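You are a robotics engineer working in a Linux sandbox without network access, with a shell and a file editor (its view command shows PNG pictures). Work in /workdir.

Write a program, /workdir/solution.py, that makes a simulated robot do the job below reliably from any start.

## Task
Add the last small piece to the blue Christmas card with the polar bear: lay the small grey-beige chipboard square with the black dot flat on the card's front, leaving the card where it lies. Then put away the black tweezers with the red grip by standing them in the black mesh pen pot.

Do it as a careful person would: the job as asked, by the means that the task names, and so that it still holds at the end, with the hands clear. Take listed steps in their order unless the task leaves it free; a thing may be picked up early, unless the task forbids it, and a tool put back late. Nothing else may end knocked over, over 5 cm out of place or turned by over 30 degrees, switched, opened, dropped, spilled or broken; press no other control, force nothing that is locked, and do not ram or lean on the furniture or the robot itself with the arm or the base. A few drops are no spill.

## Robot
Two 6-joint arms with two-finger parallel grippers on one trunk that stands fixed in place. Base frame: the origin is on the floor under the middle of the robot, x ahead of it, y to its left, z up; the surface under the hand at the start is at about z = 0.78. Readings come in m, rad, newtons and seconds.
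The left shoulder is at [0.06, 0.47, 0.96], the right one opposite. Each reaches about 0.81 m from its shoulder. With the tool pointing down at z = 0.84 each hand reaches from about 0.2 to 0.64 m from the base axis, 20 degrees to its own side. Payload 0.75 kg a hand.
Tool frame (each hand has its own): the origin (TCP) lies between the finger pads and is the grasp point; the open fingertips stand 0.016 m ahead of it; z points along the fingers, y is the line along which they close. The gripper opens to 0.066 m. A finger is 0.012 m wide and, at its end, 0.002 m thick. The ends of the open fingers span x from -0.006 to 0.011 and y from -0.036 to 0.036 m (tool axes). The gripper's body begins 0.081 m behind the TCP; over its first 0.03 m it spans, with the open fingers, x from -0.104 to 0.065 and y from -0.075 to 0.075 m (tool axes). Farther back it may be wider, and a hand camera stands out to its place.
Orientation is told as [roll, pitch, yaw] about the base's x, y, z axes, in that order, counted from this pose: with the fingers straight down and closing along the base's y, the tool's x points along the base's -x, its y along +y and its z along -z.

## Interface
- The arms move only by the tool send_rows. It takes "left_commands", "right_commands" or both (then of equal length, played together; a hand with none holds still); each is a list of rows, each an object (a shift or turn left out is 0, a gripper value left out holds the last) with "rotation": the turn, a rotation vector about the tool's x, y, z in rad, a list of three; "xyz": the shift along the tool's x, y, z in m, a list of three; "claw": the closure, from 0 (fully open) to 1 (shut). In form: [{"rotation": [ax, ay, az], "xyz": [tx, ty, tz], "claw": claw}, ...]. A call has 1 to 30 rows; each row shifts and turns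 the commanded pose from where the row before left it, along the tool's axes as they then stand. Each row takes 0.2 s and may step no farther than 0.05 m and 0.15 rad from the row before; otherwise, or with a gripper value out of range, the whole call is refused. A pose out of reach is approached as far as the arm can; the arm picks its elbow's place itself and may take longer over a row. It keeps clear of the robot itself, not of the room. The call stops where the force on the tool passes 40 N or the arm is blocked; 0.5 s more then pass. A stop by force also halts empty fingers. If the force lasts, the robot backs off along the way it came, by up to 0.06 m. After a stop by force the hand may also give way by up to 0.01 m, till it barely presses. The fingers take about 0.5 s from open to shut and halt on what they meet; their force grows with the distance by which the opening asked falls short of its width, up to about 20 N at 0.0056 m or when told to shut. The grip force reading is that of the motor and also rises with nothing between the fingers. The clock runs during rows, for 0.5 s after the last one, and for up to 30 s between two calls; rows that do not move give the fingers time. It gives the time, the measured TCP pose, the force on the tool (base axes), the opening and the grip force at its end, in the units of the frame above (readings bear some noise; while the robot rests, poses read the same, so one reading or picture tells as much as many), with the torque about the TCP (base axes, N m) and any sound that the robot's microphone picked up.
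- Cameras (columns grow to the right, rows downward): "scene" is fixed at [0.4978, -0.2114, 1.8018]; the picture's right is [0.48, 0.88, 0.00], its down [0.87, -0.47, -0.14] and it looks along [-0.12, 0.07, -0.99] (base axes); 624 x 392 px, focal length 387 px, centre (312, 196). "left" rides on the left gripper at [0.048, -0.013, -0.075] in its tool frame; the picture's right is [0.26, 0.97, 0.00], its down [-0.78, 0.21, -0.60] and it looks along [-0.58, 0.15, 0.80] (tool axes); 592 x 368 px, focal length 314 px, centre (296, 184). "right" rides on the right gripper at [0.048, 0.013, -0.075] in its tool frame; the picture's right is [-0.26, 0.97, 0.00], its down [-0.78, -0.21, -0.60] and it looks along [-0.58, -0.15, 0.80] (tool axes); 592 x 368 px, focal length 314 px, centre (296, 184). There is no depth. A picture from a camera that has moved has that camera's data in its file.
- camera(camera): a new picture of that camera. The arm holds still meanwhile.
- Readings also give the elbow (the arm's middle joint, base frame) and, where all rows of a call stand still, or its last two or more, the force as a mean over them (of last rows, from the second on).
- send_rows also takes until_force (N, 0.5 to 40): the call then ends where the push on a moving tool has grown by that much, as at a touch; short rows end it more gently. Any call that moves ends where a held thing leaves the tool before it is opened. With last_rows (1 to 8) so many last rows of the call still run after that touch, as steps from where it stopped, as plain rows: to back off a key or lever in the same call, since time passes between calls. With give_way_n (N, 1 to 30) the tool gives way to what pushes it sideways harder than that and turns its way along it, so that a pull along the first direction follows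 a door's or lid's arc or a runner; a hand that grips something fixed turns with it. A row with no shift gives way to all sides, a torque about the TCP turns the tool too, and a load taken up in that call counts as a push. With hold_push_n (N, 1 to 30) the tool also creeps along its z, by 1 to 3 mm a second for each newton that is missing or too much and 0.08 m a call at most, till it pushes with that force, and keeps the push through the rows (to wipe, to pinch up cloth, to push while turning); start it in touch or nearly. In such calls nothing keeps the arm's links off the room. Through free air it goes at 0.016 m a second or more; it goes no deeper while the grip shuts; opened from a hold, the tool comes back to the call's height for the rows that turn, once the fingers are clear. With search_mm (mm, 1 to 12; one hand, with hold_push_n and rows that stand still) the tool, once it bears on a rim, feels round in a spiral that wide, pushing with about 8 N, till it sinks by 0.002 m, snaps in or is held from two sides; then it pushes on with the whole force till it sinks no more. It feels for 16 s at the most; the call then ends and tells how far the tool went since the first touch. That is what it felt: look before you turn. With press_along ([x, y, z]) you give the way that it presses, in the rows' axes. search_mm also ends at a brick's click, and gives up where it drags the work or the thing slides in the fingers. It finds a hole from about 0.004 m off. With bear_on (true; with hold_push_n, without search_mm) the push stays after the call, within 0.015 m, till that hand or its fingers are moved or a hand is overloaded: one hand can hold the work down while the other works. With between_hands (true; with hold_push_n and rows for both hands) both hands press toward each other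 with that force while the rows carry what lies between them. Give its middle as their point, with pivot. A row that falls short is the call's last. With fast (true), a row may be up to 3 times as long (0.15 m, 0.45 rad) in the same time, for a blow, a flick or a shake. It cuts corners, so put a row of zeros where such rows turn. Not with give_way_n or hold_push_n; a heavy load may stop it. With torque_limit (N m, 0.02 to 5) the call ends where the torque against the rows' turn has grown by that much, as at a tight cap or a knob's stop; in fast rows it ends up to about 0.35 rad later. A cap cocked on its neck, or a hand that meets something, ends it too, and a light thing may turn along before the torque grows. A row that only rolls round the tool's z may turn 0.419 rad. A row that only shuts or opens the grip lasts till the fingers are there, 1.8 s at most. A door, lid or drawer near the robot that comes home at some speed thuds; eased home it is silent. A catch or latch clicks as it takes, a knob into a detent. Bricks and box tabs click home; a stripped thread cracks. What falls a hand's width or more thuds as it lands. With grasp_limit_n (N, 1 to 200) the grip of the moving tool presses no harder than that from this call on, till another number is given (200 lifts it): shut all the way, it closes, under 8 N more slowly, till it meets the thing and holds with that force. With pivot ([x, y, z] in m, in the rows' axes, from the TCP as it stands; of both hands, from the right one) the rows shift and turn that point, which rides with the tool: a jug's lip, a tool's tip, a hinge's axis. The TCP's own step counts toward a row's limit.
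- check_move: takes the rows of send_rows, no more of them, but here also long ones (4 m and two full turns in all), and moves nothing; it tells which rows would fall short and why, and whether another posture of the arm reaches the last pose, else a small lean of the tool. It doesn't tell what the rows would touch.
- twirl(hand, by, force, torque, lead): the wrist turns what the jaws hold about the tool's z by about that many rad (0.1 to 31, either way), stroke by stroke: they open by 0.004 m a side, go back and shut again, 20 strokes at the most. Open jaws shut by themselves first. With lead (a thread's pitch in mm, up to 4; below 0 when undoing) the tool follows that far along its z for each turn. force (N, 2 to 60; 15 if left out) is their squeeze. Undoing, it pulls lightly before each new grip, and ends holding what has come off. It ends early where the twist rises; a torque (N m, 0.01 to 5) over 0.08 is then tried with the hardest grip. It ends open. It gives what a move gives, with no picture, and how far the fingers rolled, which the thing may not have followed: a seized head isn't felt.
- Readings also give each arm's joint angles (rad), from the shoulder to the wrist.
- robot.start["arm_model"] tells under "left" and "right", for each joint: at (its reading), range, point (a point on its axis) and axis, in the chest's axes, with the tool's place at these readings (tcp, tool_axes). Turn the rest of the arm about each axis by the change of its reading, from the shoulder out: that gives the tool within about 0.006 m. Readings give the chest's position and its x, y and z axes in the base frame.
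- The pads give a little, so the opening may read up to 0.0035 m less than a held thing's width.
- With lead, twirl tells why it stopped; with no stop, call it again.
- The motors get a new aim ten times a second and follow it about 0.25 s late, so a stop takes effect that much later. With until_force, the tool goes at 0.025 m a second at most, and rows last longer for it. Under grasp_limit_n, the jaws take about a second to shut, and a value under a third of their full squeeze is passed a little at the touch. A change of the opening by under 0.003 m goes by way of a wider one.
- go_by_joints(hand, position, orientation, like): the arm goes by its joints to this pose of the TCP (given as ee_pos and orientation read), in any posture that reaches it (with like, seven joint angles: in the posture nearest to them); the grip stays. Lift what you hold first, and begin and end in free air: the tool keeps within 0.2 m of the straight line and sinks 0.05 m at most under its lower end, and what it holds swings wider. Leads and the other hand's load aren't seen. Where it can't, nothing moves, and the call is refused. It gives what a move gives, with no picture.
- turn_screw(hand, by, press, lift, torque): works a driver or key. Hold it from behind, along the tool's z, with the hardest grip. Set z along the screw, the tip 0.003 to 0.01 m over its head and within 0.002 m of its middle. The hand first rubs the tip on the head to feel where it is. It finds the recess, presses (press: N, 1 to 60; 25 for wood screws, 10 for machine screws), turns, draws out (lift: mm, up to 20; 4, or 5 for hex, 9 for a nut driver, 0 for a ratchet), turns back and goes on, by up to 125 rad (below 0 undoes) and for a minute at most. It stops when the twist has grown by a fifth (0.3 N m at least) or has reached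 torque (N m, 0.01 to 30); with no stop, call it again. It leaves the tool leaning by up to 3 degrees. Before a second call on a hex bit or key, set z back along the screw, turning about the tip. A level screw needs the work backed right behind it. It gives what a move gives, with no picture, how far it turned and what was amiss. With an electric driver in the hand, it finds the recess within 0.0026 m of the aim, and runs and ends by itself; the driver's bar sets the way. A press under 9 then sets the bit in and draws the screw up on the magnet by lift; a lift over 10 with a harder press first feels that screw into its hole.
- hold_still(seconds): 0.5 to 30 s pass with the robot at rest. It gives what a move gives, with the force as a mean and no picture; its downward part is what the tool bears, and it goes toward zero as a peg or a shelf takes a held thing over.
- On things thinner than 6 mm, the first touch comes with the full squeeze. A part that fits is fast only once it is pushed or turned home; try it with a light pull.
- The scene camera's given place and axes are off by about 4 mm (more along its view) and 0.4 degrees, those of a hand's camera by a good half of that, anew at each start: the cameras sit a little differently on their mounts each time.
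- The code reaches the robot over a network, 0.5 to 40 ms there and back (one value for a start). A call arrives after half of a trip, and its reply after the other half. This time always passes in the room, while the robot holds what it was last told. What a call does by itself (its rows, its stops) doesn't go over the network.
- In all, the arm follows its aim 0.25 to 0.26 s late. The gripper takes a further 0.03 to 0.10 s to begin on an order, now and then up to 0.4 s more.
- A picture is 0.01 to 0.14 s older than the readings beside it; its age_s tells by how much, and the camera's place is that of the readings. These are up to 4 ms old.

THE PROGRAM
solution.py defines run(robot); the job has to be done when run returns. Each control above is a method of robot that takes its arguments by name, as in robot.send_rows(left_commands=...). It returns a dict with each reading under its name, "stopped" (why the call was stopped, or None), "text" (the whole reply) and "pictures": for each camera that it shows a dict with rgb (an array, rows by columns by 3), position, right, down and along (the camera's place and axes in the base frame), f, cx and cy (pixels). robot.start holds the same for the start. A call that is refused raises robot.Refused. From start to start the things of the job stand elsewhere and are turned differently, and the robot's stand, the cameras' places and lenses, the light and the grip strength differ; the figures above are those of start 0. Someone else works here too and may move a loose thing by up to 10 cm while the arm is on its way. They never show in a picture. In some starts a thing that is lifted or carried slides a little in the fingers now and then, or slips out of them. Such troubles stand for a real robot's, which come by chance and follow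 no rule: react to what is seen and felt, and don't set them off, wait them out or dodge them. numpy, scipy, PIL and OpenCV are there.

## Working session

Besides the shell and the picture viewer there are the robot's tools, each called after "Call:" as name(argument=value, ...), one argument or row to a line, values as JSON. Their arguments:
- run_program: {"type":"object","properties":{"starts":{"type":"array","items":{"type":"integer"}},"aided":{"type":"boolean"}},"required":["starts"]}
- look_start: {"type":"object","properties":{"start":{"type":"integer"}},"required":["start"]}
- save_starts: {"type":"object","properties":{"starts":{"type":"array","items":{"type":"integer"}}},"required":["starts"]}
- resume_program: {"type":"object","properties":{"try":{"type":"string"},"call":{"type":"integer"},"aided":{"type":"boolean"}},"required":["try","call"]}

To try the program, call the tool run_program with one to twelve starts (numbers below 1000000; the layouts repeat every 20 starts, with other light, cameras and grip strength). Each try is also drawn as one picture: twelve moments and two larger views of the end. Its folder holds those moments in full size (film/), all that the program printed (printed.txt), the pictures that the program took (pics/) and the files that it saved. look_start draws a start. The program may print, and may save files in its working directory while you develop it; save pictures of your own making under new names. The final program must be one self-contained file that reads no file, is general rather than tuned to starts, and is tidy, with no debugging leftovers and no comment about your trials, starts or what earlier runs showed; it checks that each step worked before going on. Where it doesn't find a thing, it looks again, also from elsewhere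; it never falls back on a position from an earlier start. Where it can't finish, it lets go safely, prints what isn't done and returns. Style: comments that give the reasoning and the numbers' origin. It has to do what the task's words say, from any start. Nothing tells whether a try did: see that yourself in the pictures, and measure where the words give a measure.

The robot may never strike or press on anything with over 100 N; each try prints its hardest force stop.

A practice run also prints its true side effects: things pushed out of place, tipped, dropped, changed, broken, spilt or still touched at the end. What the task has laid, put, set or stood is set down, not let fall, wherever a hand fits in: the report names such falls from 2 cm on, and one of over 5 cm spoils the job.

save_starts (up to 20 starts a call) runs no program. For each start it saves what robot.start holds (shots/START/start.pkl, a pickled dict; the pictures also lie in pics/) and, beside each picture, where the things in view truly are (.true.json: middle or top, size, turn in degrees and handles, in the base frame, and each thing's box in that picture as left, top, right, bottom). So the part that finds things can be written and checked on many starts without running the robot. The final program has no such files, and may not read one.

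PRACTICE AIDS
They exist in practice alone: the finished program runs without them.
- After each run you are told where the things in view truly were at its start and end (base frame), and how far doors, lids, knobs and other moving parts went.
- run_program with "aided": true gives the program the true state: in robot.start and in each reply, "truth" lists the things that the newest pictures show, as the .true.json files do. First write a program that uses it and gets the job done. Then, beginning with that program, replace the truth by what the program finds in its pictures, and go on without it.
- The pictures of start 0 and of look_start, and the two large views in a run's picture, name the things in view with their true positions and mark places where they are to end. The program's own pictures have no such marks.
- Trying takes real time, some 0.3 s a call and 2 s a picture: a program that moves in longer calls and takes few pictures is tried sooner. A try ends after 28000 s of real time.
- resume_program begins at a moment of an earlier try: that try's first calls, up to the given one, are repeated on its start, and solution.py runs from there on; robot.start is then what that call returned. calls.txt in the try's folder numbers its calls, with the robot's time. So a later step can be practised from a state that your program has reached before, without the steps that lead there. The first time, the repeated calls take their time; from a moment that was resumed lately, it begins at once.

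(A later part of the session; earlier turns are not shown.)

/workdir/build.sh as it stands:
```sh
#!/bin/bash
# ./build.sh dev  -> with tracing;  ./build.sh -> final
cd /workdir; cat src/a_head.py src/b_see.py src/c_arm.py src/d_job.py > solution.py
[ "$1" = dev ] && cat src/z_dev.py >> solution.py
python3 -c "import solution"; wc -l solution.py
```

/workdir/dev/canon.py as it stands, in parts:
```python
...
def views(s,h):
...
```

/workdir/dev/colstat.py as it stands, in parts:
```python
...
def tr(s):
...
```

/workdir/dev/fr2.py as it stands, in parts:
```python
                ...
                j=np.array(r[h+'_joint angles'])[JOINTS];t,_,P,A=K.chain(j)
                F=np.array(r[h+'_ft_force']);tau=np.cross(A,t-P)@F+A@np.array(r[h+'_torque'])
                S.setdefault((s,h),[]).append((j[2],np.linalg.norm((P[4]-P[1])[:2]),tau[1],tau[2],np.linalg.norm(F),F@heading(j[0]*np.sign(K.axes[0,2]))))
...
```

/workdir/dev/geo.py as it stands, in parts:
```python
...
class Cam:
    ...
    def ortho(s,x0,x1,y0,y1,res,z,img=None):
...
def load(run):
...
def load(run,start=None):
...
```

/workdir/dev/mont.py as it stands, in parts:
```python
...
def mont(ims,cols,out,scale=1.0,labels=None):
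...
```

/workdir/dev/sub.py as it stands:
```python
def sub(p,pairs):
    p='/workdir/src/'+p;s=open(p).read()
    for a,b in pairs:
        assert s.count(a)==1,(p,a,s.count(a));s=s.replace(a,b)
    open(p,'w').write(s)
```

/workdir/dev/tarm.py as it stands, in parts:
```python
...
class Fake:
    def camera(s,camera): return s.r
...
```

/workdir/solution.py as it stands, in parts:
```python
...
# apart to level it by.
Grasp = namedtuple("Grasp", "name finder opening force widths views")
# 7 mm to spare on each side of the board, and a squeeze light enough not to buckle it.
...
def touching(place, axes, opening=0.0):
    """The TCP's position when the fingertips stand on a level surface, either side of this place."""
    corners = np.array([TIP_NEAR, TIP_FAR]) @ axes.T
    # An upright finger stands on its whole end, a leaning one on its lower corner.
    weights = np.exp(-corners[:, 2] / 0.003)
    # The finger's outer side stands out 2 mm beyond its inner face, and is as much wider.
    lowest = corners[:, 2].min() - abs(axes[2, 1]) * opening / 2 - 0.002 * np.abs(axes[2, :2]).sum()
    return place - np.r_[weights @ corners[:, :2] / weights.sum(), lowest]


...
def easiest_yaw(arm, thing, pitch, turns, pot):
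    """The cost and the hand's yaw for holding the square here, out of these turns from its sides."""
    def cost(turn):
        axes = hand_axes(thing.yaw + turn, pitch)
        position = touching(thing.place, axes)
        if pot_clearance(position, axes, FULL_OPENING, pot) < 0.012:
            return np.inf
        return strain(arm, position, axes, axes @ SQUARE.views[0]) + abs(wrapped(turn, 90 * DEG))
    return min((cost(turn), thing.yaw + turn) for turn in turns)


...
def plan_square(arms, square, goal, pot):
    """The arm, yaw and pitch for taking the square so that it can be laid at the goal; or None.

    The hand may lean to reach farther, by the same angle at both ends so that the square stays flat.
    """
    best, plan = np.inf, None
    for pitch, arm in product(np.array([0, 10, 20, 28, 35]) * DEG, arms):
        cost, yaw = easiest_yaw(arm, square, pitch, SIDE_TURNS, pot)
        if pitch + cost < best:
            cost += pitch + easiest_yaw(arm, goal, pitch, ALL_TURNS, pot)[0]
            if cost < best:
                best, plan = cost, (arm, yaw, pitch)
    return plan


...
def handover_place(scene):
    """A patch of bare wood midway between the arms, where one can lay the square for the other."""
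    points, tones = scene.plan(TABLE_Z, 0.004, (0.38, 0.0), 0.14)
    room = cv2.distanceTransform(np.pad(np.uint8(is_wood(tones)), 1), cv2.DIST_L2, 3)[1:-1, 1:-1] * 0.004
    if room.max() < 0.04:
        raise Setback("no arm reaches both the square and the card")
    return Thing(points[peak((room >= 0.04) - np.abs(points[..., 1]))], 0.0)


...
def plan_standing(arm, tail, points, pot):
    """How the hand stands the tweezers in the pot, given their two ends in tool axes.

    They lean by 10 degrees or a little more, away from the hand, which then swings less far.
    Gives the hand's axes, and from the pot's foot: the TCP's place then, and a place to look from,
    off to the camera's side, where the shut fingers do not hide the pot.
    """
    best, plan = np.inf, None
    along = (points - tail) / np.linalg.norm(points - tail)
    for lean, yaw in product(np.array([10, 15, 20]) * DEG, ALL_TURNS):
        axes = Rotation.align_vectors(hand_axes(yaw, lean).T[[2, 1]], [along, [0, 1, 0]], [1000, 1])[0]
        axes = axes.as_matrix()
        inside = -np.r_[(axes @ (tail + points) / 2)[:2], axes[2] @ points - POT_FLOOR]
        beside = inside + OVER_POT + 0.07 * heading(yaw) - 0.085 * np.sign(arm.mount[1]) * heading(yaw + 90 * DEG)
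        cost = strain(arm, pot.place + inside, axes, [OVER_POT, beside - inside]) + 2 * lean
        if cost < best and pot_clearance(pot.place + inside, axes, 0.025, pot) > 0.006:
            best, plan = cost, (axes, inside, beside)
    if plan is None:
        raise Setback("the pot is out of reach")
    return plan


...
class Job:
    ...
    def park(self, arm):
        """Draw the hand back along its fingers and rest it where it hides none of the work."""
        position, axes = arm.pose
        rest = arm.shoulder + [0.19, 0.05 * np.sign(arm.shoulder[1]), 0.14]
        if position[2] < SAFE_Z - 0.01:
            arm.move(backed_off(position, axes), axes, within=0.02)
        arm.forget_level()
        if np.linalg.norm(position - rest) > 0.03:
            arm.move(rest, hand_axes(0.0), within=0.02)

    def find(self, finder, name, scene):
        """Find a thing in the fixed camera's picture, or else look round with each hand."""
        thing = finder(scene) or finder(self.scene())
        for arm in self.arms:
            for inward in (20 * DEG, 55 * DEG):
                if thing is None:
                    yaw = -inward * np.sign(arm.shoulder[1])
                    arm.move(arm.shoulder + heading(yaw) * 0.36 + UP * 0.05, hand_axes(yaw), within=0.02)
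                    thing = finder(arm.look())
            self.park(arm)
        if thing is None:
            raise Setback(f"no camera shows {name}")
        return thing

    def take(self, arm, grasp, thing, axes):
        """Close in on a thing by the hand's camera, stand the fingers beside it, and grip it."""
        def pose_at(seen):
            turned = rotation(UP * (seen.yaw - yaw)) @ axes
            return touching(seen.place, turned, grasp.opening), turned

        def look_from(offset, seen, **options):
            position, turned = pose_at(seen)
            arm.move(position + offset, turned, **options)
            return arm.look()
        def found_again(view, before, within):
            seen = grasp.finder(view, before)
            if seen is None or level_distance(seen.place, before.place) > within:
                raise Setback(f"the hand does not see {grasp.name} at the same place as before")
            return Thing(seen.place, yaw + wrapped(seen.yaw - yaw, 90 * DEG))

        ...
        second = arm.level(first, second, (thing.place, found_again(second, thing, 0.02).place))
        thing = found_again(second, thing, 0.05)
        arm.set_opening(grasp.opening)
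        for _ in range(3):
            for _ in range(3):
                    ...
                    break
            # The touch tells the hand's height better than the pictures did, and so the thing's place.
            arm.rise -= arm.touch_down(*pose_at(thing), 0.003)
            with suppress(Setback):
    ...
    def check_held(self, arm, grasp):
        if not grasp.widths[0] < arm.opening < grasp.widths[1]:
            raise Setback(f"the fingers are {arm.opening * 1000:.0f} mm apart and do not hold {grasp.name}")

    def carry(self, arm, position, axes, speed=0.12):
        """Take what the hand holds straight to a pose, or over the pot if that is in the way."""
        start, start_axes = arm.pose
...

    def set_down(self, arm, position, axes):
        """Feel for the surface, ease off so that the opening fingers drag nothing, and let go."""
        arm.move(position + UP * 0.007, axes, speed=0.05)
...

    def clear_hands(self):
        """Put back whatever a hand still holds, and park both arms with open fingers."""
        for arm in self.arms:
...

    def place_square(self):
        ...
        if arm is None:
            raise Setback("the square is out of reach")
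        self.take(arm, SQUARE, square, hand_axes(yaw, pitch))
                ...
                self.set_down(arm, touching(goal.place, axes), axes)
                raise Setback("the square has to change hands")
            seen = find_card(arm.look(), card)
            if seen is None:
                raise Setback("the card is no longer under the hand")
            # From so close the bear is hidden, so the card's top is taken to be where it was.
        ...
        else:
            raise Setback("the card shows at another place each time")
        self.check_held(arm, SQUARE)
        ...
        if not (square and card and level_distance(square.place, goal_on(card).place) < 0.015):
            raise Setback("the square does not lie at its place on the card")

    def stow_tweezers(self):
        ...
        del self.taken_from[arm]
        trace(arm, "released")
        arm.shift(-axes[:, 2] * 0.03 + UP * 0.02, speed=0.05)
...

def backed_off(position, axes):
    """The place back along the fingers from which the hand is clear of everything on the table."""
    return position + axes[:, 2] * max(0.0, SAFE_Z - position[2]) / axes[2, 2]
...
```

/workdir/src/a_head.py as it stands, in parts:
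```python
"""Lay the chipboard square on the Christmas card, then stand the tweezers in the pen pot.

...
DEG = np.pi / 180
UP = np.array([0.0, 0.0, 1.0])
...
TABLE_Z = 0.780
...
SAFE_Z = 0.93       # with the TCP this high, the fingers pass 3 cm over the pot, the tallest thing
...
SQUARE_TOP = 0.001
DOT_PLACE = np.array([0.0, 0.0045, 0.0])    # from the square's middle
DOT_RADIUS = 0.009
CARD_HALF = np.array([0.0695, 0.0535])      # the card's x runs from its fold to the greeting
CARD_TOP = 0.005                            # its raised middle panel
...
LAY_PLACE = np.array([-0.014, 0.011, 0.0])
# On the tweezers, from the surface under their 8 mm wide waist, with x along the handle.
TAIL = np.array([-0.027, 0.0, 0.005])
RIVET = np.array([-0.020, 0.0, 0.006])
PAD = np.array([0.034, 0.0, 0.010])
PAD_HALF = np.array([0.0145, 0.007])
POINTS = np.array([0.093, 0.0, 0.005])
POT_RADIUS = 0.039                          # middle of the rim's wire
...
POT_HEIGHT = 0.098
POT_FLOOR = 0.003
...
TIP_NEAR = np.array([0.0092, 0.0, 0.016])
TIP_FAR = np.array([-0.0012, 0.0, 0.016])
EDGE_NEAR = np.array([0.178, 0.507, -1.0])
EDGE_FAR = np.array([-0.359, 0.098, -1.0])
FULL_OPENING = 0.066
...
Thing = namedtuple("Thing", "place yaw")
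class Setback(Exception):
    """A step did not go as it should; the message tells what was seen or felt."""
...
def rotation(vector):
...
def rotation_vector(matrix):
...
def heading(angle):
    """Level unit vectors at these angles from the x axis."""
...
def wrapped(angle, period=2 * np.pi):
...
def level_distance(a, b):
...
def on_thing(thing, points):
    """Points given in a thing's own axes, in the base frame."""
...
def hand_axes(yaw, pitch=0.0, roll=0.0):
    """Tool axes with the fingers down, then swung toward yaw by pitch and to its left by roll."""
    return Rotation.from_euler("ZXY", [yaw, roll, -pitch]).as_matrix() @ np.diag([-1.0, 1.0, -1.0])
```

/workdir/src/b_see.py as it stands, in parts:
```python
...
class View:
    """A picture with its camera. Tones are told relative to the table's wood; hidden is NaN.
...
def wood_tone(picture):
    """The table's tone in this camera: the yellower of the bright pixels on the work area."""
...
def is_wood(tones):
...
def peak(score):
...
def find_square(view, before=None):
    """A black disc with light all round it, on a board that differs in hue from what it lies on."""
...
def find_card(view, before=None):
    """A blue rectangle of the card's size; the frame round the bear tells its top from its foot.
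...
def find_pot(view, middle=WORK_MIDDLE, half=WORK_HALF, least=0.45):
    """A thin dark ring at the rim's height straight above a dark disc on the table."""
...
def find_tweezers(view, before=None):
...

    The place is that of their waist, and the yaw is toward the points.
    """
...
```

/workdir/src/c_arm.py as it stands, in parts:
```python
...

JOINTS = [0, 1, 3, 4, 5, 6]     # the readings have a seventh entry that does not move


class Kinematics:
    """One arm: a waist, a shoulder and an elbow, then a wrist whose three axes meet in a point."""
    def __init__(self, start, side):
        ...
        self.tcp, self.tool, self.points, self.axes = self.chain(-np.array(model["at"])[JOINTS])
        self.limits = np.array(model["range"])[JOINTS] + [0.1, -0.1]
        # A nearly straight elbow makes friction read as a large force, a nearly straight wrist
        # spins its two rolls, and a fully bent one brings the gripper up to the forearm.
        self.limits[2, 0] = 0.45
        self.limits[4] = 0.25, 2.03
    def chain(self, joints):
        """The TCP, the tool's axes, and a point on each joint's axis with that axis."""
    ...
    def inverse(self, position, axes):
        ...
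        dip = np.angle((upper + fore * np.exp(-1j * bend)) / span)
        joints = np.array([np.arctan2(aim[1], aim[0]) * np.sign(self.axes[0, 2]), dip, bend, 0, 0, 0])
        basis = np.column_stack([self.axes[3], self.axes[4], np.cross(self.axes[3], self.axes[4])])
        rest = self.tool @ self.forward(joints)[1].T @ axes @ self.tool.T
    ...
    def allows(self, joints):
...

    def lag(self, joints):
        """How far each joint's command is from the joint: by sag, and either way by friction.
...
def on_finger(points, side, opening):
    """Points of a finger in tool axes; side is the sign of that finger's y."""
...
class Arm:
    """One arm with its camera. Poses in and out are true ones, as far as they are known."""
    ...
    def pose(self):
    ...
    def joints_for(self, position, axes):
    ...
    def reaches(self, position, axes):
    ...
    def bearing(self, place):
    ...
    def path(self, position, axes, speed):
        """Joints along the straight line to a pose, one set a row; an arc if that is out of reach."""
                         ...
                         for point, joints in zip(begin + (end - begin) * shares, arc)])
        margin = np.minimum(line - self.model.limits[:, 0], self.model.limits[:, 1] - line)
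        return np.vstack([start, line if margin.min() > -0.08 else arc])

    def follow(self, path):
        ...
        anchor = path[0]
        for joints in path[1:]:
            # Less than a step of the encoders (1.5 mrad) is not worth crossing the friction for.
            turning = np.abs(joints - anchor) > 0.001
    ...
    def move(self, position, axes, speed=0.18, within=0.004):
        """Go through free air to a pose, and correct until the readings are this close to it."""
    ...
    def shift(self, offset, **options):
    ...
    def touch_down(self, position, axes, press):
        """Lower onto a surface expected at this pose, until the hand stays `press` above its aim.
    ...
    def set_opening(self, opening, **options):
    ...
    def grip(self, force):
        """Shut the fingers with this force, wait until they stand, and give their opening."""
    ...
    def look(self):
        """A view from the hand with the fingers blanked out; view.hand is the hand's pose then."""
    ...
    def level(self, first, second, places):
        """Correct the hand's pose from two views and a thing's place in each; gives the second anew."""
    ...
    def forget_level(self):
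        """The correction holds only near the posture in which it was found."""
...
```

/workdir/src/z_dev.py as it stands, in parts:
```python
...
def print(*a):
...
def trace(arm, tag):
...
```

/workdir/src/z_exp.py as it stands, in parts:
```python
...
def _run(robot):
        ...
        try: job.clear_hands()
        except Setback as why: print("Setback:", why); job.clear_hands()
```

```bash
cd /workdir/dev && sed -i "s/tau=np.cross(A,t-P)@F+A@np.array(r\[h+'_torque'\])/tau=np.cross(A,P[4]-P)@F/" fr2.py && python3 fr2.py | grep " r "; python3 - <<'E'
from tarm import *
L=load(8,3);K=Kinematics(L[0]['r'],'right')
for e in L[3:28]:
    r=e['r'];j=np.array(r['right_joint angles'])[JOINTS];t,_,P,A=K.chain(j);F=np.array(r['right_ft_force'])
    print(e['n'],j[1:3],(np.cross(A,P[4]-P)@F)[1:3].round(2),r['right_torque'],end=' | ' if e['n']%2 else '\n')
E
```

```text
 0 r  |   3 s  -2.1 -1.9 e  2.2  2.2 |  60 s  -6.0  5.2 e -3.6  2.7 | 157 s  -9.3  5.3 e -6.1  3.1 F: 34  28  32  34  27  21  20
 1 r  |   3 s  -0.4  0.3 e -0.6 -0.2 |  49 s  -2.8  4.4 e -2.3  2.6 |  22 s  -5.6  4.3 e -2.1  2.7 F:  0  32   0  28  25  26  25
 2 r  |   8 s  -0.1  2.5 e -1.4  0.0 |  65 s  -2.9  4.6 e -2.1  2.4 | 100 s  -5.8  5.2 e -2.9  2.5 F:  0  30  30  30  28  26  22
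 3 r  |  13 s  -2.1  3.3 e -2.1  3.1 |  51 s  -3.2  5.2 e -2.0  2.9 | 170 s  -7.6  5.1 e -4.7  2.9 F: 38  40  36  36  35  28  26
 4 r  |   5 s   0.1  0.4 e -1.0 -0.0 |  35 s  -3.1  5.3 e -2.1  2.6 |  34 s  -2.7  4.7 e -1.4  2.1 F: 33  39  35  29  24  26  25
 5 r  |   4 s  -0.0  0.0 e  0.1  0.1 |  17 s  -2.9  4.6 e -1.2  2.1 |  34 s  -3.0  5.3 e -1.6  2.1 F:  0  29   0  26  24  26  23
 7 r  |   5 s   0.5  0.5 e  0.3  0.3 |  23 s  -3.0  4.4 e -2.0  2.6 |  39 s  -5.9  4.4 e -2.3  2.3 F:  0  32  35  28  28  25  25
10 r  |   2 s  -0.3 -0.1 e -0.3  0.1 |  16 s  -2.5  4.5 e -1.5  2.4 |  24 s  -2.9 -1.1 e  0.2  2.3 F:  0   0   0   0  26  25  24
23 r  |   2 s   0.1  2.8 e -1.6  0.1 |  37 s  -3.0  4.5 e -2.6  2.9 |   5 s  -2.9  4.5 e -1.8  1.8 F:  0  34   0  28  12  31  26
3 [0.489 1.499] [-2.72  1.94] [0.07, 0.32, 0.09] | 4 [0.942 1.016] [-2.09  2.4 ] [0.03, -0.27, -0.05]
5 [0.995 0.909] [-2.75  1.96] [0.02, -0.29, -0.08] | 6 [0.909 1.084] [ 4.2  -1.72] [-0.01, 0.31, 0.09]
7 [1.035 0.824] [-2.35  2.01] [0.05, -0.29, -0.07] | 8 [0.949 1.004] [ 4.76 -1.51] [-0.02, 0.34, 0.14]
9 [1.098 0.698] [-2.39  1.67] [0.05, -0.31, -0.05] | 10 [0.988 0.916] [ 4.86 -1.34] [-0.05, 0.35, 0.12]
11 [1.126 0.642] [-2.11  1.52] [0.05, -0.33, -0.06] | 12 [1.094 0.7  ] [-2.37  1.6 ] [0.04, -0.31, -0.04]
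13 [1.178 0.51 ] [-2.43  0.59] [0.07, -0.31, -0.04] | 14 [1.161 0.569] [-1.64  0.66] [0.14, -0.11, 0.0]
15 [1.129 0.597] [-2.28  0.97] [0.05, -0.21, -0.01] | 16 [1.218 0.433] [-2.32  0.08] [0.03, -0.28, -0.04]
17 [1.227 0.457] [-2.07 -0.51] [-0.14, -0.3, -0.03] | 18 [1.223 0.433] [-2.79 -1.35] [0.15, 0.28, 0.03]
19 [1.229 0.466] [-1.02 -1.16] [-0.05, 0.35, 0.03] | 20 [1.203 0.497] [-2.    0.69] [-0.18, -0.27, 0.0]
21 [1.182 0.538] [-2.04  1.01] [0.06, -0.26, -0.03] | 22 [1.147 0.553] [-2.82  0.52] [-0.06, 0.3, 0.04]
23 [1.122 0.586] [-3.15  0.6 ] [0.04, -0.32, -0.07] | 24 [1.187 0.374] [-1.86 -0.17] [0.07, -0.32, -0.07]
25 [1.201 0.309] [-6.84 -2.86] [0.07, -0.17, 0.0] | 26 [1.206 0.339] [-4.48 -1.51] [0.07, -0.31, -0.01]
27 [1.201 0.284] [-0.24 -0.24] [0.1, 0.34, 0.11] | 
```

```bash
cd /workdir/dev && python3 - <<'E'
from tarm import *
import glob
first=True
for f in sorted(glob.glob('/workdir/runs/00[3-7]*/log.pkl')):
    L=pickle.load(open(f,'rb'));o=[];last=None
    for e in L:
        for t in e['r'].get('truth',[]):
            if t['name']=='glue bottle' and t['centre'][0]<.8:
                if first: print(t);first=False
                k=(t['centre'],t.get('yaw'),t.get('axis'))
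                if k!=last:o.append((e.get('n'),*k))
                last=k
    print(f.split('/')[-2],o[1:6])
E
python3 - <<'E'
import sys;sys.path.insert(0,'/workdir/dev')
from geo import *
ims=[]
for s in (0,3,7):
    d=pickle.load(open(f'/workdir/shots/{s}/start.pkl','rb'));c=Cam(d['pictures']['scene'])
    ims.append(np.ascontiguousarray(c.ortho(.58,.82,-.34,-.04,.0007,.8)[...,::-1]))
mont(ims,3,'/tmp/a.png',1)
E
```

```text
{'name': 'glue bottle', 'centre': [0.73, -0.219, 0.811], 'size': [0.051, 0.051, 0.125], 'yaw': 0.0, 'tilt': 90, 'foot_top_z': [0.786, 0.837]}
003_start1 []
003_start2 []
003_start23 []
003_start7 []
004_start4 []
005_start0 [(113, [0.73, -0.219, 0.811], -1.0, None)]
005_start1 [(80, [0.731, -0.219, 0.812], -178.0, None)]
005_start2 [(111, [0.731, -0.219, 0.811], -178.0, None), (113, [0.731, -0.219, 0.811], -2.0, None)]
005_start3 []
005_start5 []
005_start7 []
006_start0 []
006_start2 []
006_start3 [(82, [0.732, -0.218, 0.811], -177.0, None), (83, [0.733, -0.218, 0.812], -179.0, None), (85, [0.736, -0.218, 0.811], -3.0, None), (86, [0.737, -0.218, 0.811], 180.0, None), (88, [0.736, -0.218, 0.811], -3.0, None)]
006_start7 []
007_start10 []
007_start2 []
007_start3 [(12, [0.732, -0.219, 0.811], -1.0, None), (56, [0.733, -0.219, 0.811], -3.0, None), (57, [0.733, -0.219, 0.811], -180.0, None), (58, [0.733, -0.219, 0.811], -3.0, None)]
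007_start4 [(16, [0.731, -0.219, 0.811], -178.0, None), (19, [0.736, -0.219, 0.811], -179.0, None), (22, [0.736, -0.219, 0.812], -179.0, None), (24, [0.736, -0.219, 0.811], -179.0, None)]
007_start5 []
```

View /tmp/a.png

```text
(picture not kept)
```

```bash
cd /workdir && cp -r src src_bak1 && python3 - <<'E'
import sys;sys.path.insert(0,'dev')
from sub import sub
sub('src/a_head.py',[
('''# On the tweezers, from the surface under their 8 mm wide waist, with x along the handle.
TAIL = np.array([-0.027, 0.0, 0.005])
RIVET = np.array([-0.020, 0.0, 0.006])
PAD = np.array([0.034, 0.0, 0.010])''','''# On the tweezers, with x toward the points, from the surface under the spot to grip: where the
# handle widens into the red pad, and so is too broad to roll over between the fingers.
TAIL = np.array([-0.042, 0.0, 0.005])
RIVET = np.array([-0.035, 0.0, 0.006])
PAD = np.array([0.019, 0.0, 0.010])'''),
('POINTS = np.array([0.093, 0.0, 0.005])','POINTS = np.array([0.078, 0.0, 0.005])'),
('''    return Rotation.from_euler("ZXY", [yaw, roll, -pitch]).as_matrix() @ np.diag([-1.0, 1.0, -1.0])
''','''    return Rotation.from_euler("ZXY", [yaw, roll, -pitch]).as_matrix() @ np.diag([-1.0, 1.0, -1.0])


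def hand_yaw(axes):
    return np.arctan2(-axes[0, 1], axes[1, 1])
''')])
sub('src/b_see.py',[("The place is that of their waist, and the yaw is toward the points.","The place is that of the spot to grip, and the yaw is toward the points.")])
sub('src/c_arm.py',[
('''JOINTS = [0, 1, 3, 4, 5, 6]     # the readings have a seventh entry that does not move
''','''JOINTS = [0, 1, 3, 4, 5, 6]     # the readings have a seventh entry that does not move
SHOULDER, ELBOW = 1, 2
'''),
('''        self.limits = np.array(model["range"])[JOINTS] + [0.1, -0.1]
''','''        self.limits = np.array(model["range"])[JOINTS] + [0.03, -0.03]
'''),
("self.limits[2, 0] = 0.45","self.limits[ELBOW, 0] = 0.52"),
('''        joints = np.array([np.arctan2(aim[1], aim[0]) * np.sign(self.axes[0, 2]), dip, bend, 0, 0, 0])
        basis''','''        return self.with_wrist([np.arctan2(aim[1], aim[0]) * np.sign(self.axes[0, 2]), dip, bend], axes)

    def with_wrist(self, joints, axes):
        """The first three of these joints, and the wrist's three that give the tool these axes."""
        joints = np.r_[joints[:3], 0, 0, 0]
        basis'''),
('''    def lag(self, joints):''','''    def in_turns(self, path):
        """The path, with shoulder and elbow taking turns where the arm is stretched.

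        When they turn against each other their friction reads as up to 24 N over the sine of the
        arm's bend, which nears the 40 N of a force stop from an elbow angle of 0.95 down. The joint
        that raises the hand goes first. A repeated row is a pause that lets the two slacken.
        """
        stretched = np.flatnonzero(path[:, ELBOW] < 0.95)
        if len(stretched) == 0:
            return path
        first, last = max(stretched[0] - 1, 0), stretched[-1] + 1
        part = path[first:last + 1]
        done = np.r_[0, np.cumsum(np.linalg.norm(np.diff(part, axis=0), axis=1) + 1e-9)]
        change = part[-1] - part[0]
        legs = part[0] + change * done[:, None] / done[-1]
        axes = [self.forward(joints)[1] for joints in part]
        if change[SHOULDER] * change[ELBOW] < 0:
            lowering = np.arange(6) == (SHOULDER if change[SHOULDER] > 0 else ELBOW)
            legs = np.vstack([np.where(lowering, part[0], legs), np.where(lowering, legs, legs[-1])])
            axes += axes[-1:] * len(part)
        return np.vstack([path[:first + 1], *map(self.with_wrist, legs, axes), path[last:-1][:1], path[last + 1:]])

    def lag(self, joints):'''),
('''        margin = np.minimum(line - self.model.limits[:, 0], self.model.limits[:, 1] - line)
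        return np.vstack([start, line if margin.min() > -0.08 else arc])
''','''        return self.model.in_turns(np.vstack([start, line if self.model.allows(line) else arc]))
'''),
('''        for joints in path[1:]:
''','''        for before, joints in zip(path, path[1:]):
            if np.allclose(joints, before, rtol=0, atol=1e-6):
                ways[[SHOULDER, ELBOW]] = 0
'''),
])
E
cat > src/d_job.py <<'E'


# ---------------------------------------------------------------- choosing poses

# How a thing is taken: with what opening and squeeze, and the widths that tell that it is held.
# The views are where the hand looks from, from the grasp pose in tool axes: far enough apart to
# level it by.
Grasp = namedtuple("Grasp", "name finder opening force widths views")
# 7 mm to spare on each side of the board, and a squeeze light enough not to buckle it.
SQUARE = Grasp("the square", find_square, 0.05, 10, (0.029, 0.04),
               np.array([[0.03, 0, -0.10], [0, 0, -0.055]]))
# The tweezers lie among other things: the fingers open only 5 mm wider a side than the handle,
# and the hand keeps farther back while they are still wide open.
TWEEZERS = Grasp("the tweezers", find_tweezers, 0.023, 12, (0.004, 0.019),
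                 np.array([[0.04, 0, -0.13], [0.025, 0, -0.075]]))

CARRY_HEIGHT = 0.018                    # of the square: over the card's bow, yet hardly a fall
POINTS_GAP = 0.007                      # over the pot's floor at letting go: the height's error
OVER_POT = UP * (POT_HEIGHT + 0.015)    # from there to where the points clear the rim by 25 mm
SIDE_TURNS = np.arange(0, 360, 90) * DEG
ALL_TURNS = np.arange(0, 360, 15) * DEG


def touching(place, axes, opening=0.0):
    """The TCP's position when the fingertips stand on a level surface, either side of this place."""
    corners = np.array([TIP_NEAR, TIP_FAR]) @ axes.T
    # An upright finger stands on its whole end, a leaning one on its lower corner.
    weights = np.exp(-corners[:, 2] / 0.003)
    # The finger's outer side stands out 2 mm beyond its inner face, and is as much wider.
    lowest = corners[:, 2].min() - abs(axes[2, 1]) * opening / 2 - 0.002 * np.abs(axes[2, :2]).sum()
    return place - np.r_[weights @ corners[:, :2] / weights.sum(), lowest]


def backed_off(position, axes):
    """The place back along the fingers from which the hand is clear of everything on the table."""
    return position + axes[:, 2] * max(0.0, SAFE_Z - position[2]) / axes[2, 2]


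def hand_points(position, axes, opening):
    """Points on the fingers' edges and on the front of the gripper's body, whose size is given."""
    body = np.mgrid[-0.104:0.065:8j, -0.075:0.075:7j, -0.081:-0.081:1j].reshape(3, -1).T
    back = np.linspace(0, 0.1, 21)[:, None]
    edges = np.vstack([TIP_NEAR + back * EDGE_NEAR, TIP_FAR + back * EDGE_FAR])
    return position + np.vstack([body] + [on_finger(edges, side, opening) for side in (-1, 1)]) @ axes.T


def clearance(points, pot):
    """The gap between the pot's wall and the nearest of these points."""
    if pot is None:
        return np.inf
    gaps = [abs(level_distance(points, pot.place) - POT_RADIUS), points[:, 2] - pot.place[2] - POT_HEIGHT]
    return np.hypot(*np.maximum(gaps, 0)).min()


def strain(arm, position, axes, offsets, pot=None):
    """The cost of a pose: it grows as the elbow straightens and the wrist rolls.

    It is infinite if the pose, or one at these offsets from it, is out of reach or near the pot.
    The last 2 cm of reach (the elbow under 0.72) cost much, since the readings err by half of that.
    """
    for offset in np.vstack([heading(arm.bearing(position)) * 0.004, offsets]):
        if (not arm.reaches(position + offset, axes)
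                or clearance(hand_points(position + offset, axes, FULL_OPENING), pot) < 0.01):
            return np.inf
    joints = arm.joints_for(position, axes)
    stretch = np.maximum([0.9, 0.72] - joints[ELBOW], 0) @ [0.6, 2.0]
    return stretch + 0.15 * abs(joints[3]) + 0.1 * joints[5] ** 2


def easiest_yaw(arm, thing, pitch, turns, pot):
    """The cost and the hand's yaw for holding the square here, out of these turns from its sides."""
    def cost(turn):
        axes = hand_axes(thing.yaw + turn, pitch)
        askew = abs(wrapped(turn, 90 * DEG))
        return askew + strain(arm, touching(thing.place, axes), axes, axes @ SQUARE.views[0], pot)
    return min((cost(turn), thing.yaw + turn) for turn in turns)


def plan_square(arms, square, goal, pot):
    """The arm, yaw and pitch for taking the square so that it can be laid at the goal; or None.

    The hand may lean to reach farther, by the same angle at both ends so that the square stays flat.
    """
    best, plan = np.inf, None
    for pitch, arm in product(np.array([0, 10, 20, 28, 35]) * DEG, arms):
        cost, yaw = easiest_yaw(arm, square, pitch, SIDE_TURNS, pot)
        if pitch + cost < best:
            cost += pitch + easiest_yaw(arm, goal, pitch, ALL_TURNS, pot)[0]
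            if cost < best:
                best, plan = cost, (arm, yaw, pitch)
    return plan


def goal_on(card):
    return Thing(on_thing(card, LAY_PLACE + UP * CARD_TOP), card.yaw)


def handover_place(scene):
    """A patch of bare wood midway between the arms, where one can lay the square for the other."""
    points, tones = scene.plan(TABLE_Z, 0.004, (0.38, 0.0), 0.14)
    room = cv2.distanceTransform(np.pad(np.uint8(is_wood(tones)), 1), cv2.DIST_L2, 3)[1:-1, 1:-1] * 0.004
    if room.max() < 0.04:
        raise Setback("no arm reaches both the square and the card")
    return Thing(points[peak((room >= 0.04) - np.abs(points[..., 1]))], 0.0)


def plan_tweezers(arms, tweezers, pot):
    """The arm and its axes for taking the tweezers.

    The more the fingers lean toward the points, the less the hand has to swing to stand the
    tweezers up; at 45 degrees its camera is only 15 mm over the table. To reach far and to keep
    off what lies beyond, the hand also rolls and yaws outward. The roll is small, or the outer
    finger would pass over the 9 mm high handle; the yaw just turns the tweezers as the grip shuts.
    """
    best, plan = np.inf, None
    for arm, pitch, skew in product(arms, np.array([38, 45, 30, 22]) * DEG, np.arange(-44, 45, 4) * DEG):
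        outward = arm.bearing(tweezers.place) - tweezers.yaw
        axes = hand_axes(tweezers.yaw + skew, pitch, 16 * DEG * np.sin(outward - skew))
        cost = abs(skew - 10 * DEG * np.sin(outward)) + 2 * abs(pitch - 38 * DEG)
        cost += 5 * level_distance(pot.place, arm.shoulder)
        if cost < best:
            cost += strain(arm, touching(tweezers.place, axes), axes, TWEEZERS.views @ axes.T, pot)
        if cost < best:
            best, plan = cost, (arm, axes)
    if plan is None:
        raise Setback("no hand can get at the tweezers")
    return plan


def vantages(axes):
    """Offsets from over the pot at which the fingers hide less of it: a near one and a high one."""
    forward = heading(hand_yaw(axes))
    return np.array([0.05 * forward, 0.085 * forward + 0.11 * UP])


def plan_standing(arm, tail, points, pot):
    """The hand's axes, and its offset from the pot's foot, for standing the tweezers in the pot.

    Their two ends are given in tool axes. They lean a little, the tail away from the hand, and go
    where they and the fingers, which dip 2 cm into the pot, are equally far from its rim.
    """
    best, plan = np.inf, None
    along = (points - tail) / np.linalg.norm(points - tail)
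    for lean, yaw in product(np.array([14, 22, 30]) * DEG, ALL_TURNS):
        axes = Rotation.align_vectors(hand_axes(yaw, lean).T[[2, 1]], [along, [0, 1, 0]], [1000, 1])[0]
        axes = axes.as_matrix()
        parts = np.vstack([hand_points(0, axes, TWEEZERS.opening), np.linspace(tail, points, 25) @ axes.T])
        offsets = (heading(yaw) * np.arange(-0.02, 0.025, 0.002)[:, None]
                   + UP * (POT_FLOOR + POINTS_GAP) - axes @ points)
        gaps = [clearance(pot.place + offset + parts, pot) for offset in offsets]
        inside = offsets[np.argmax(gaps)]
        cost = 2 * lean + strain(arm, pot.place + inside, axes, [OVER_POT, *(OVER_POT + vantages(axes))])
        if cost < best and max(gaps) > 0.006:
            best, plan = cost, (axes, inside)
    if plan is None:
        raise Setback("the pot is out of reach")
    return plan


# ---------------------------------------------------------------- the job

class Job:
    def __init__(self, robot):
        self.robot = robot
        self.arms = [Arm(robot, "left"), Arm(robot, "right")]
        self.wood = wood_tone(robot.start["pictures"]["scene"])
        self.pot = None
        self.taken_from = {}    # for an arm that has gripped something: its read pose there

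    # ---- finding

    def scene(self):
        return View(self.robot.camera(camera="scene")["pictures"]["scene"], self.wood)

    def find(self, finder, name, scene):
        """Find a thing in the fixed camera's picture, or else look round with each hand."""
        thing = finder(scene) or finder(self.scene())
        for arm in self.arms:
            for inward in (20 * DEG, 55 * DEG):
                if thing is None:
                    yaw = -inward * np.sign(arm.shoulder[1])
                    arm.move(arm.shoulder + heading(yaw) * 0.36 + UP * 0.05, hand_axes(yaw), within=0.02)
                    thing = finder(arm.look())
            self.park(arm)
        if thing is None:
            raise Setback(f"no camera shows {name}")
        return thing

    # ---- handling

    def park(self, arm):
        """Draw the hand back along its fingers and rest it where it hides none of the work."""
        position, axes = arm.pose
        rest = arm.shoulder + [0.19, 0.05 * np.sign(arm.shoulder[1]), 0.14]
        if position[2] < SAFE_Z - 0.01:
            arm.move(backed_off(position, axes), axes, within=0.02)
        arm.forget_level()
        if np.linalg.norm(position - rest) > 0.03:
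            arm.move(rest, hand_axes(0.0), within=0.02)

    def take(self, arm, grasp, thing, axes_for):
        """Close in on a thing by the hand's camera, stand the fingers beside it, and grip it."""
        def look_from(offset, **options):
            arm.move(touching(thing.place, axes, opening) + offset, axes, **options)
            return arm.look()

        def found_again(view, within):
            seen = grasp.finder(view, thing)
            if seen is None or level_distance(seen.place, thing.place) > within:
                raise Setback(f"the hand does not see {grasp.name} at the same place as before")
            return seen

        axes, opening = axes_for(thing), grasp.opening
        far, near = grasp.views @ axes.T
        arm.move(backed_off(touching(thing.place, axes) + far, axes), axes, within=0.02)
        first = look_from(far)
        thing = found_again(first, 0.05)
        second = look_from(near)
        second = arm.level(first, second, (thing.place, found_again(second, 0.02).place))
        thing = found_again(second, 0.05)
        axes = axes_for(thing)
        # Set askew, a fingertip (2 cm long at the thing's top) needs more room.
        opening += 0.02 * abs(np.tan(wrapped(hand_yaw(axes) - thing.yaw, 90 * DEG)))
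        arm.set_opening(opening)
        for _ in range(3):
            for _ in range(3):
                thing = found_again(look_from(UP * 0.012, speed=0.08, within=0.002), 0.012)
                if level_distance(arm.pose[0], touching(thing.place, axes)) < 0.002:
                    break
            # The touch tells the hand's height better than the pictures did, and so the thing's place.
            arm.rise -= arm.touch_down(touching(thing.place, axes, opening), axes, 0.003)
            with suppress(Setback):
                thing = found_again(arm.look(), 0.015)
            if level_distance(arm.pose[0], touching(thing.place, axes)) < 0.0035:
                break
        self.taken_from[arm] = arm.read_pose
        arm.grip(grasp.force)
        self.check_held(arm, grasp)
        return Thing(thing.place, hand_yaw(axes))

    @staticmethod
    def check_held(arm, grasp):
        if not grasp.widths[0] < arm.opening < grasp.widths[1]:
            raise Setback(f"the fingers are {arm.opening * 1000:.0f} mm apart and do not hold {grasp.name}")

    def carry(self, arm, position, axes, speed=0.12):
        """Take what the hand holds straight to a pose, or over the pot if that is in the way."""
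        start, start_axes = arm.pose
        turn = rotation_vector(axes @ start_axes.T)
        way = [(start + (position - start) * share, rotation(turn * share) @ start_axes)
               for share in np.linspace(0, 1, 25)]
        if min(clearance(hand_points(*pose, arm.opening), self.pot) for pose in way) < 0.01:
            for point, point_axes in (way[0], way[-1]):
                arm.move(backed_off(point, point_axes), point_axes, speed, within=0.02)
        arm.move(position, axes, speed)

    def set_down(self, arm, position, axes):
        """Feel for the surface, ease off so that the opening fingers drag nothing, and let go."""
        arm.move(position + UP * 0.007, axes, speed=0.05)
        arm.touch_down(position, axes, 0.0025)
        arm.shift(UP * 0.001, speed=0.02)
        arm.set_opening(arm.opening + 0.009)
        del self.taken_from[arm]
        arm.shift(UP * 0.015, speed=0.05)

    def clear_hands(self):
        """Put back whatever a hand still holds, and park both arms with open fingers."""
        for arm in self.arms:
            if arm in self.taken_from and arm.grip(SQUARE.force) > TWEEZERS.widths[0]:
                position, axes = self.taken_from[arm]
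                arm.forget_level()
                if arm.pose[0][2] > position[2] + 0.06:
                    arm.move(np.r_[arm.pose[0][:2], SAFE_Z + 0.06], arm.pose[1], within=0.02)
                    arm.move(backed_off(position, axes), axes, within=0.02)
                self.carry(arm, position + UP * CARRY_HEIGHT, axes)
                self.set_down(arm, position, axes)
            self.taken_from.pop(arm, None)
            if arm.opening < 0.016:
                # Nearly shut fingers may have a thing hooked between them: straight up frees it.
                arm.set_opening(0.02)
                arm.shift(UP * 0.003, speed=0.03)
                arm.set_opening(0.032)
                arm.shift(UP * 0.025, speed=0.03)
            self.park(arm)
            if arm.opening < 0.06:
                arm.set_opening(FULL_OPENING)

    # ---- the two steps

    def place_square(self):
        scene = self.scene()
        square = self.find(find_square, SQUARE.name, scene)
        card = self.find(find_card, "the card", scene)
        self.pot = find_pot(scene)
        plan = plan_square(self.arms, square, goal_on(card), self.pot)
        goal = goal_on(card) if plan else handover_place(scene)
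        arm, yaw, pitch = plan or plan_square(self.arms, square, goal, self.pot) or (None,) * 3
        if arm is None:
            raise Setback("the square is out of reach")
        self.take(arm, SQUARE, square, lambda seen: hand_axes(yaw + wrapped(seen.yaw - yaw, 90 * DEG), pitch))
        arm.shift(UP * (CARRY_HEIGHT + CARD_TOP), speed=0.05)
        for _ in range(4):
            self.check_held(arm, SQUARE)
            axes = hand_axes(easiest_yaw(arm, goal, pitch, ALL_TURNS, self.pot)[1], pitch)
            self.carry(arm, touching(goal.place, axes) + UP * CARRY_HEIGHT, axes)
            if plan is None:
                self.set_down(arm, touching(goal.place, axes), axes)
                raise Setback("the square has to change hands")
            seen = find_card(arm.look(), card)
            if seen is None:
                raise Setback("the card is no longer under the hand")
            card, before, goal = seen, goal, goal_on(seen)
            if level_distance(goal.place, before.place) < 0.015:
                break
        else:
            raise Setback("the card shows at another place each time")
        self.check_held(arm, SQUARE)
        self.set_down(arm, touching(goal.place, axes), axes)
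        arm.set_opening(FULL_OPENING)
        arm.move(touching(goal.place, axes) + axes @ SQUARE.views[0], axes)
        view = arm.look()
        square, card = find_square(view), find_card(view, card)
        if not (square and card and level_distance(square.place, goal_on(card).place) < 0.015):
            raise Setback("the square does not lie at its place on the card")

    def hover_over_pot(self, arm, axes, offset):
        """Bring the hand to this offset from the pot's foot, as the hand's own camera sees it."""
        near, high = vantages(axes)
        for vantage in (near, high, near, high):
            arm.move(self.pot.place + offset + vantage, axes, within=0.01)
            seen = find_pot(arm.look(), self.pot.place, 0.18, least=0.3)
            if seen:
                self.pot = seen
                arm.move(seen.place + offset, axes)
                seen = find_pot(arm.look(), seen.place, 0.08, least=0.15)
            if seen and level_distance(seen.place, self.pot.place) < 0.02:
                self.pot = seen
                return
        raise Setback("the hand does not see the pot")

    def stow_tweezers(self):
        scene = self.scene()
        self.pot = self.find(find_pot, "the pot", scene)
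        tweezers = self.find(find_tweezers, TWEEZERS.name, scene)
        arm = plan_tweezers(self.arms, tweezers, self.pot)[0]
        tweezers = self.take(arm, TWEEZERS, tweezers, lambda seen: plan_tweezers([arm], seen, self.pot)[1])
        position, axes = arm.pose
        tail, points = (on_thing(tweezers, [TAIL, POINTS]) - position) @ axes
        trace(arm, "gripped")
        arm.move(backed_off(position, axes), axes, speed=0.1, within=0.02)
        trace(arm, "lifted")
        self.check_held(arm, TWEEZERS)
        arm.forget_level()
        axes, inside = plan_standing(arm, tail, points, self.pot)
        self.hover_over_pot(arm, axes, inside + OVER_POT)
        self.check_held(arm, TWEEZERS)
        arm.move(self.pot.place + inside, axes, speed=0.07)
        trace(arm, "low")
        arm.set_opening(arm.opening + 0.012)
        del self.taken_from[arm]
        trace(arm, "released")
        arm.move(backed_off(*arm.pose), axes, speed=0.06, within=0.02)
        arm.set_opening(FULL_OPENING)
        arm.move(self.pot.place + inside + OVER_POT + vantages(axes)[0], axes, within=0.02)
        trace(arm, "out")

    def attempt(self, step):
        """Try a step until it works, each time from a new look at the table. Tells whether it did."""
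        for _ in range(ATTEMPTS):
            try:
                step()
                return True
            except (Setback, self.robot.Refused) as why:
                print("Setback:", why)
            self.tidy_up()
        return False

    def tidy_up(self):
        for _ in range(ATTEMPTS):
            with suppress(Setback, self.robot.Refused):
                return self.clear_hands()


ATTEMPTS = 8


def run(robot):
    job = Job(robot)
    job.tidy_up()
    if not job.attempt(job.place_square):
        print("Not done: the square is not on the card, and the tweezers are not put away.")
        return
    job.tidy_up()
    if not job.attempt(job.stow_tweezers):
        print("Not done: the tweezers are not seen in the pot. The square is on the card.")
    job.tidy_up()
E
cat > dev/tplan.py <<'E'
from tarm import *
exec(open('/workdir/src/d_job.py').read())
from colstat import tr
def ypr(a):
    e=Rotation.from_matrix(a@np.diag([-1.,1,-1])).as_euler('ZXY',degrees=True);return (round(e[0]),round(-e[2]),round(e[1]))
if __name__=='__main__':
  for s in range(20):
    F=Fake();F.start=pickle.load(open(f'/workdir/shots/{s}/start.pkl','rb'))
    J=Job(F);v=View(F.start['pictures']['scene'],J.wood);T=tr(s)
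    th=lambda n,z=.78:Thing(np.r_[T[n]['centre'][:2],z],T[n]['yaw']*DEG if 'yaw' in T[n] else np.arctan2(T[n]['axis'][1],T[n]['axis'][0])+np.pi/2)
    sq,cd,pot,tw=th('chipboard square'),th('card front'),th('pen pot'),th('tweezers',.786);tw=Thing(tw.place-.018*heading(81*DEG),81*DEG)
    t=time.time();o=[s];goal=goal_on(cd);p=plan_square(J.arms,sq,goal,pot)
    if p:
        y=easiest_yaw(p[0],goal,p[2],ALL_TURNS,pot)[1];a0,a1=hand_axes(p[1],p[2]),hand_axes(y,p[2])
        o+=[p[0].side[0],round(p[2]/DEG),'el %.2f %.2f'%(p[0].joints_for(touching(sq.place,a0),a0)[2],p[0].joints_for(touching(goal.place,a1),a1)[2]),round(wrapped(y-cd.yaw,np.pi/2)/DEG),round(time.time()-t,1)]
    t=time.time();a,ax=plan_tweezers(J.arms,tw,pot);pos=touching(tw.place,ax,.026);t1=time.time()-t
    tail,points=(on_thing(Thing(tw.place,hand_yaw(ax)),[TAIL,POINTS])-pos)@ax
    t=time.time();st,off=plan_standing(a,tail,points,pot)
    o+=['|',a.side[0],ypr(ax),a.joints_for(pos,ax)[1:3].round(2),round(t1,1),ypr(st),a.joints_for(pot.place+off,st).round(1),((off+st@points)*1e3).round(),round(1e3*clearance(hand_points(pot.place+off,st,.025),pot)),round(time.time()-t,1)]
    print(*o)
E
./build.sh dev; cd dev; python3 tplan.py
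```

```text
1209 solution.pyTraceback (most recent call last):
  File "<stdin>", line 3, in <module>
  File "/workdir/dev/sub.py", line 2, in sub
    p='/workdir/src/'+p;s=open(p).read()
                          ~~~~^^^
FileNotFoundError: [Errno 2] No such file or directory: '/workdir/src/src/a_head.py'
Traceback (most recent call last):
  File "/workdir/dev/tplan.py", line 12, in <module>
    t=time.time();o=[s];goal=goal_on(cd);p=plan_square(J.arms,sq,goal,pot)
                                           ~~~~~~~~~~~^^^^^^^^^^^^^^^^^^^^
  File "<string>", line 86, in plan_square
  File "<string>", line 76, in easiest_yaw
  File "<string>", line 76, in <genexpr>
  File "<string>", line 75, in cost
  File "<string>", line 66, in strain
NameError: name 'ELBOW' is not defined. Did you mean: 'YELLOW'?
```

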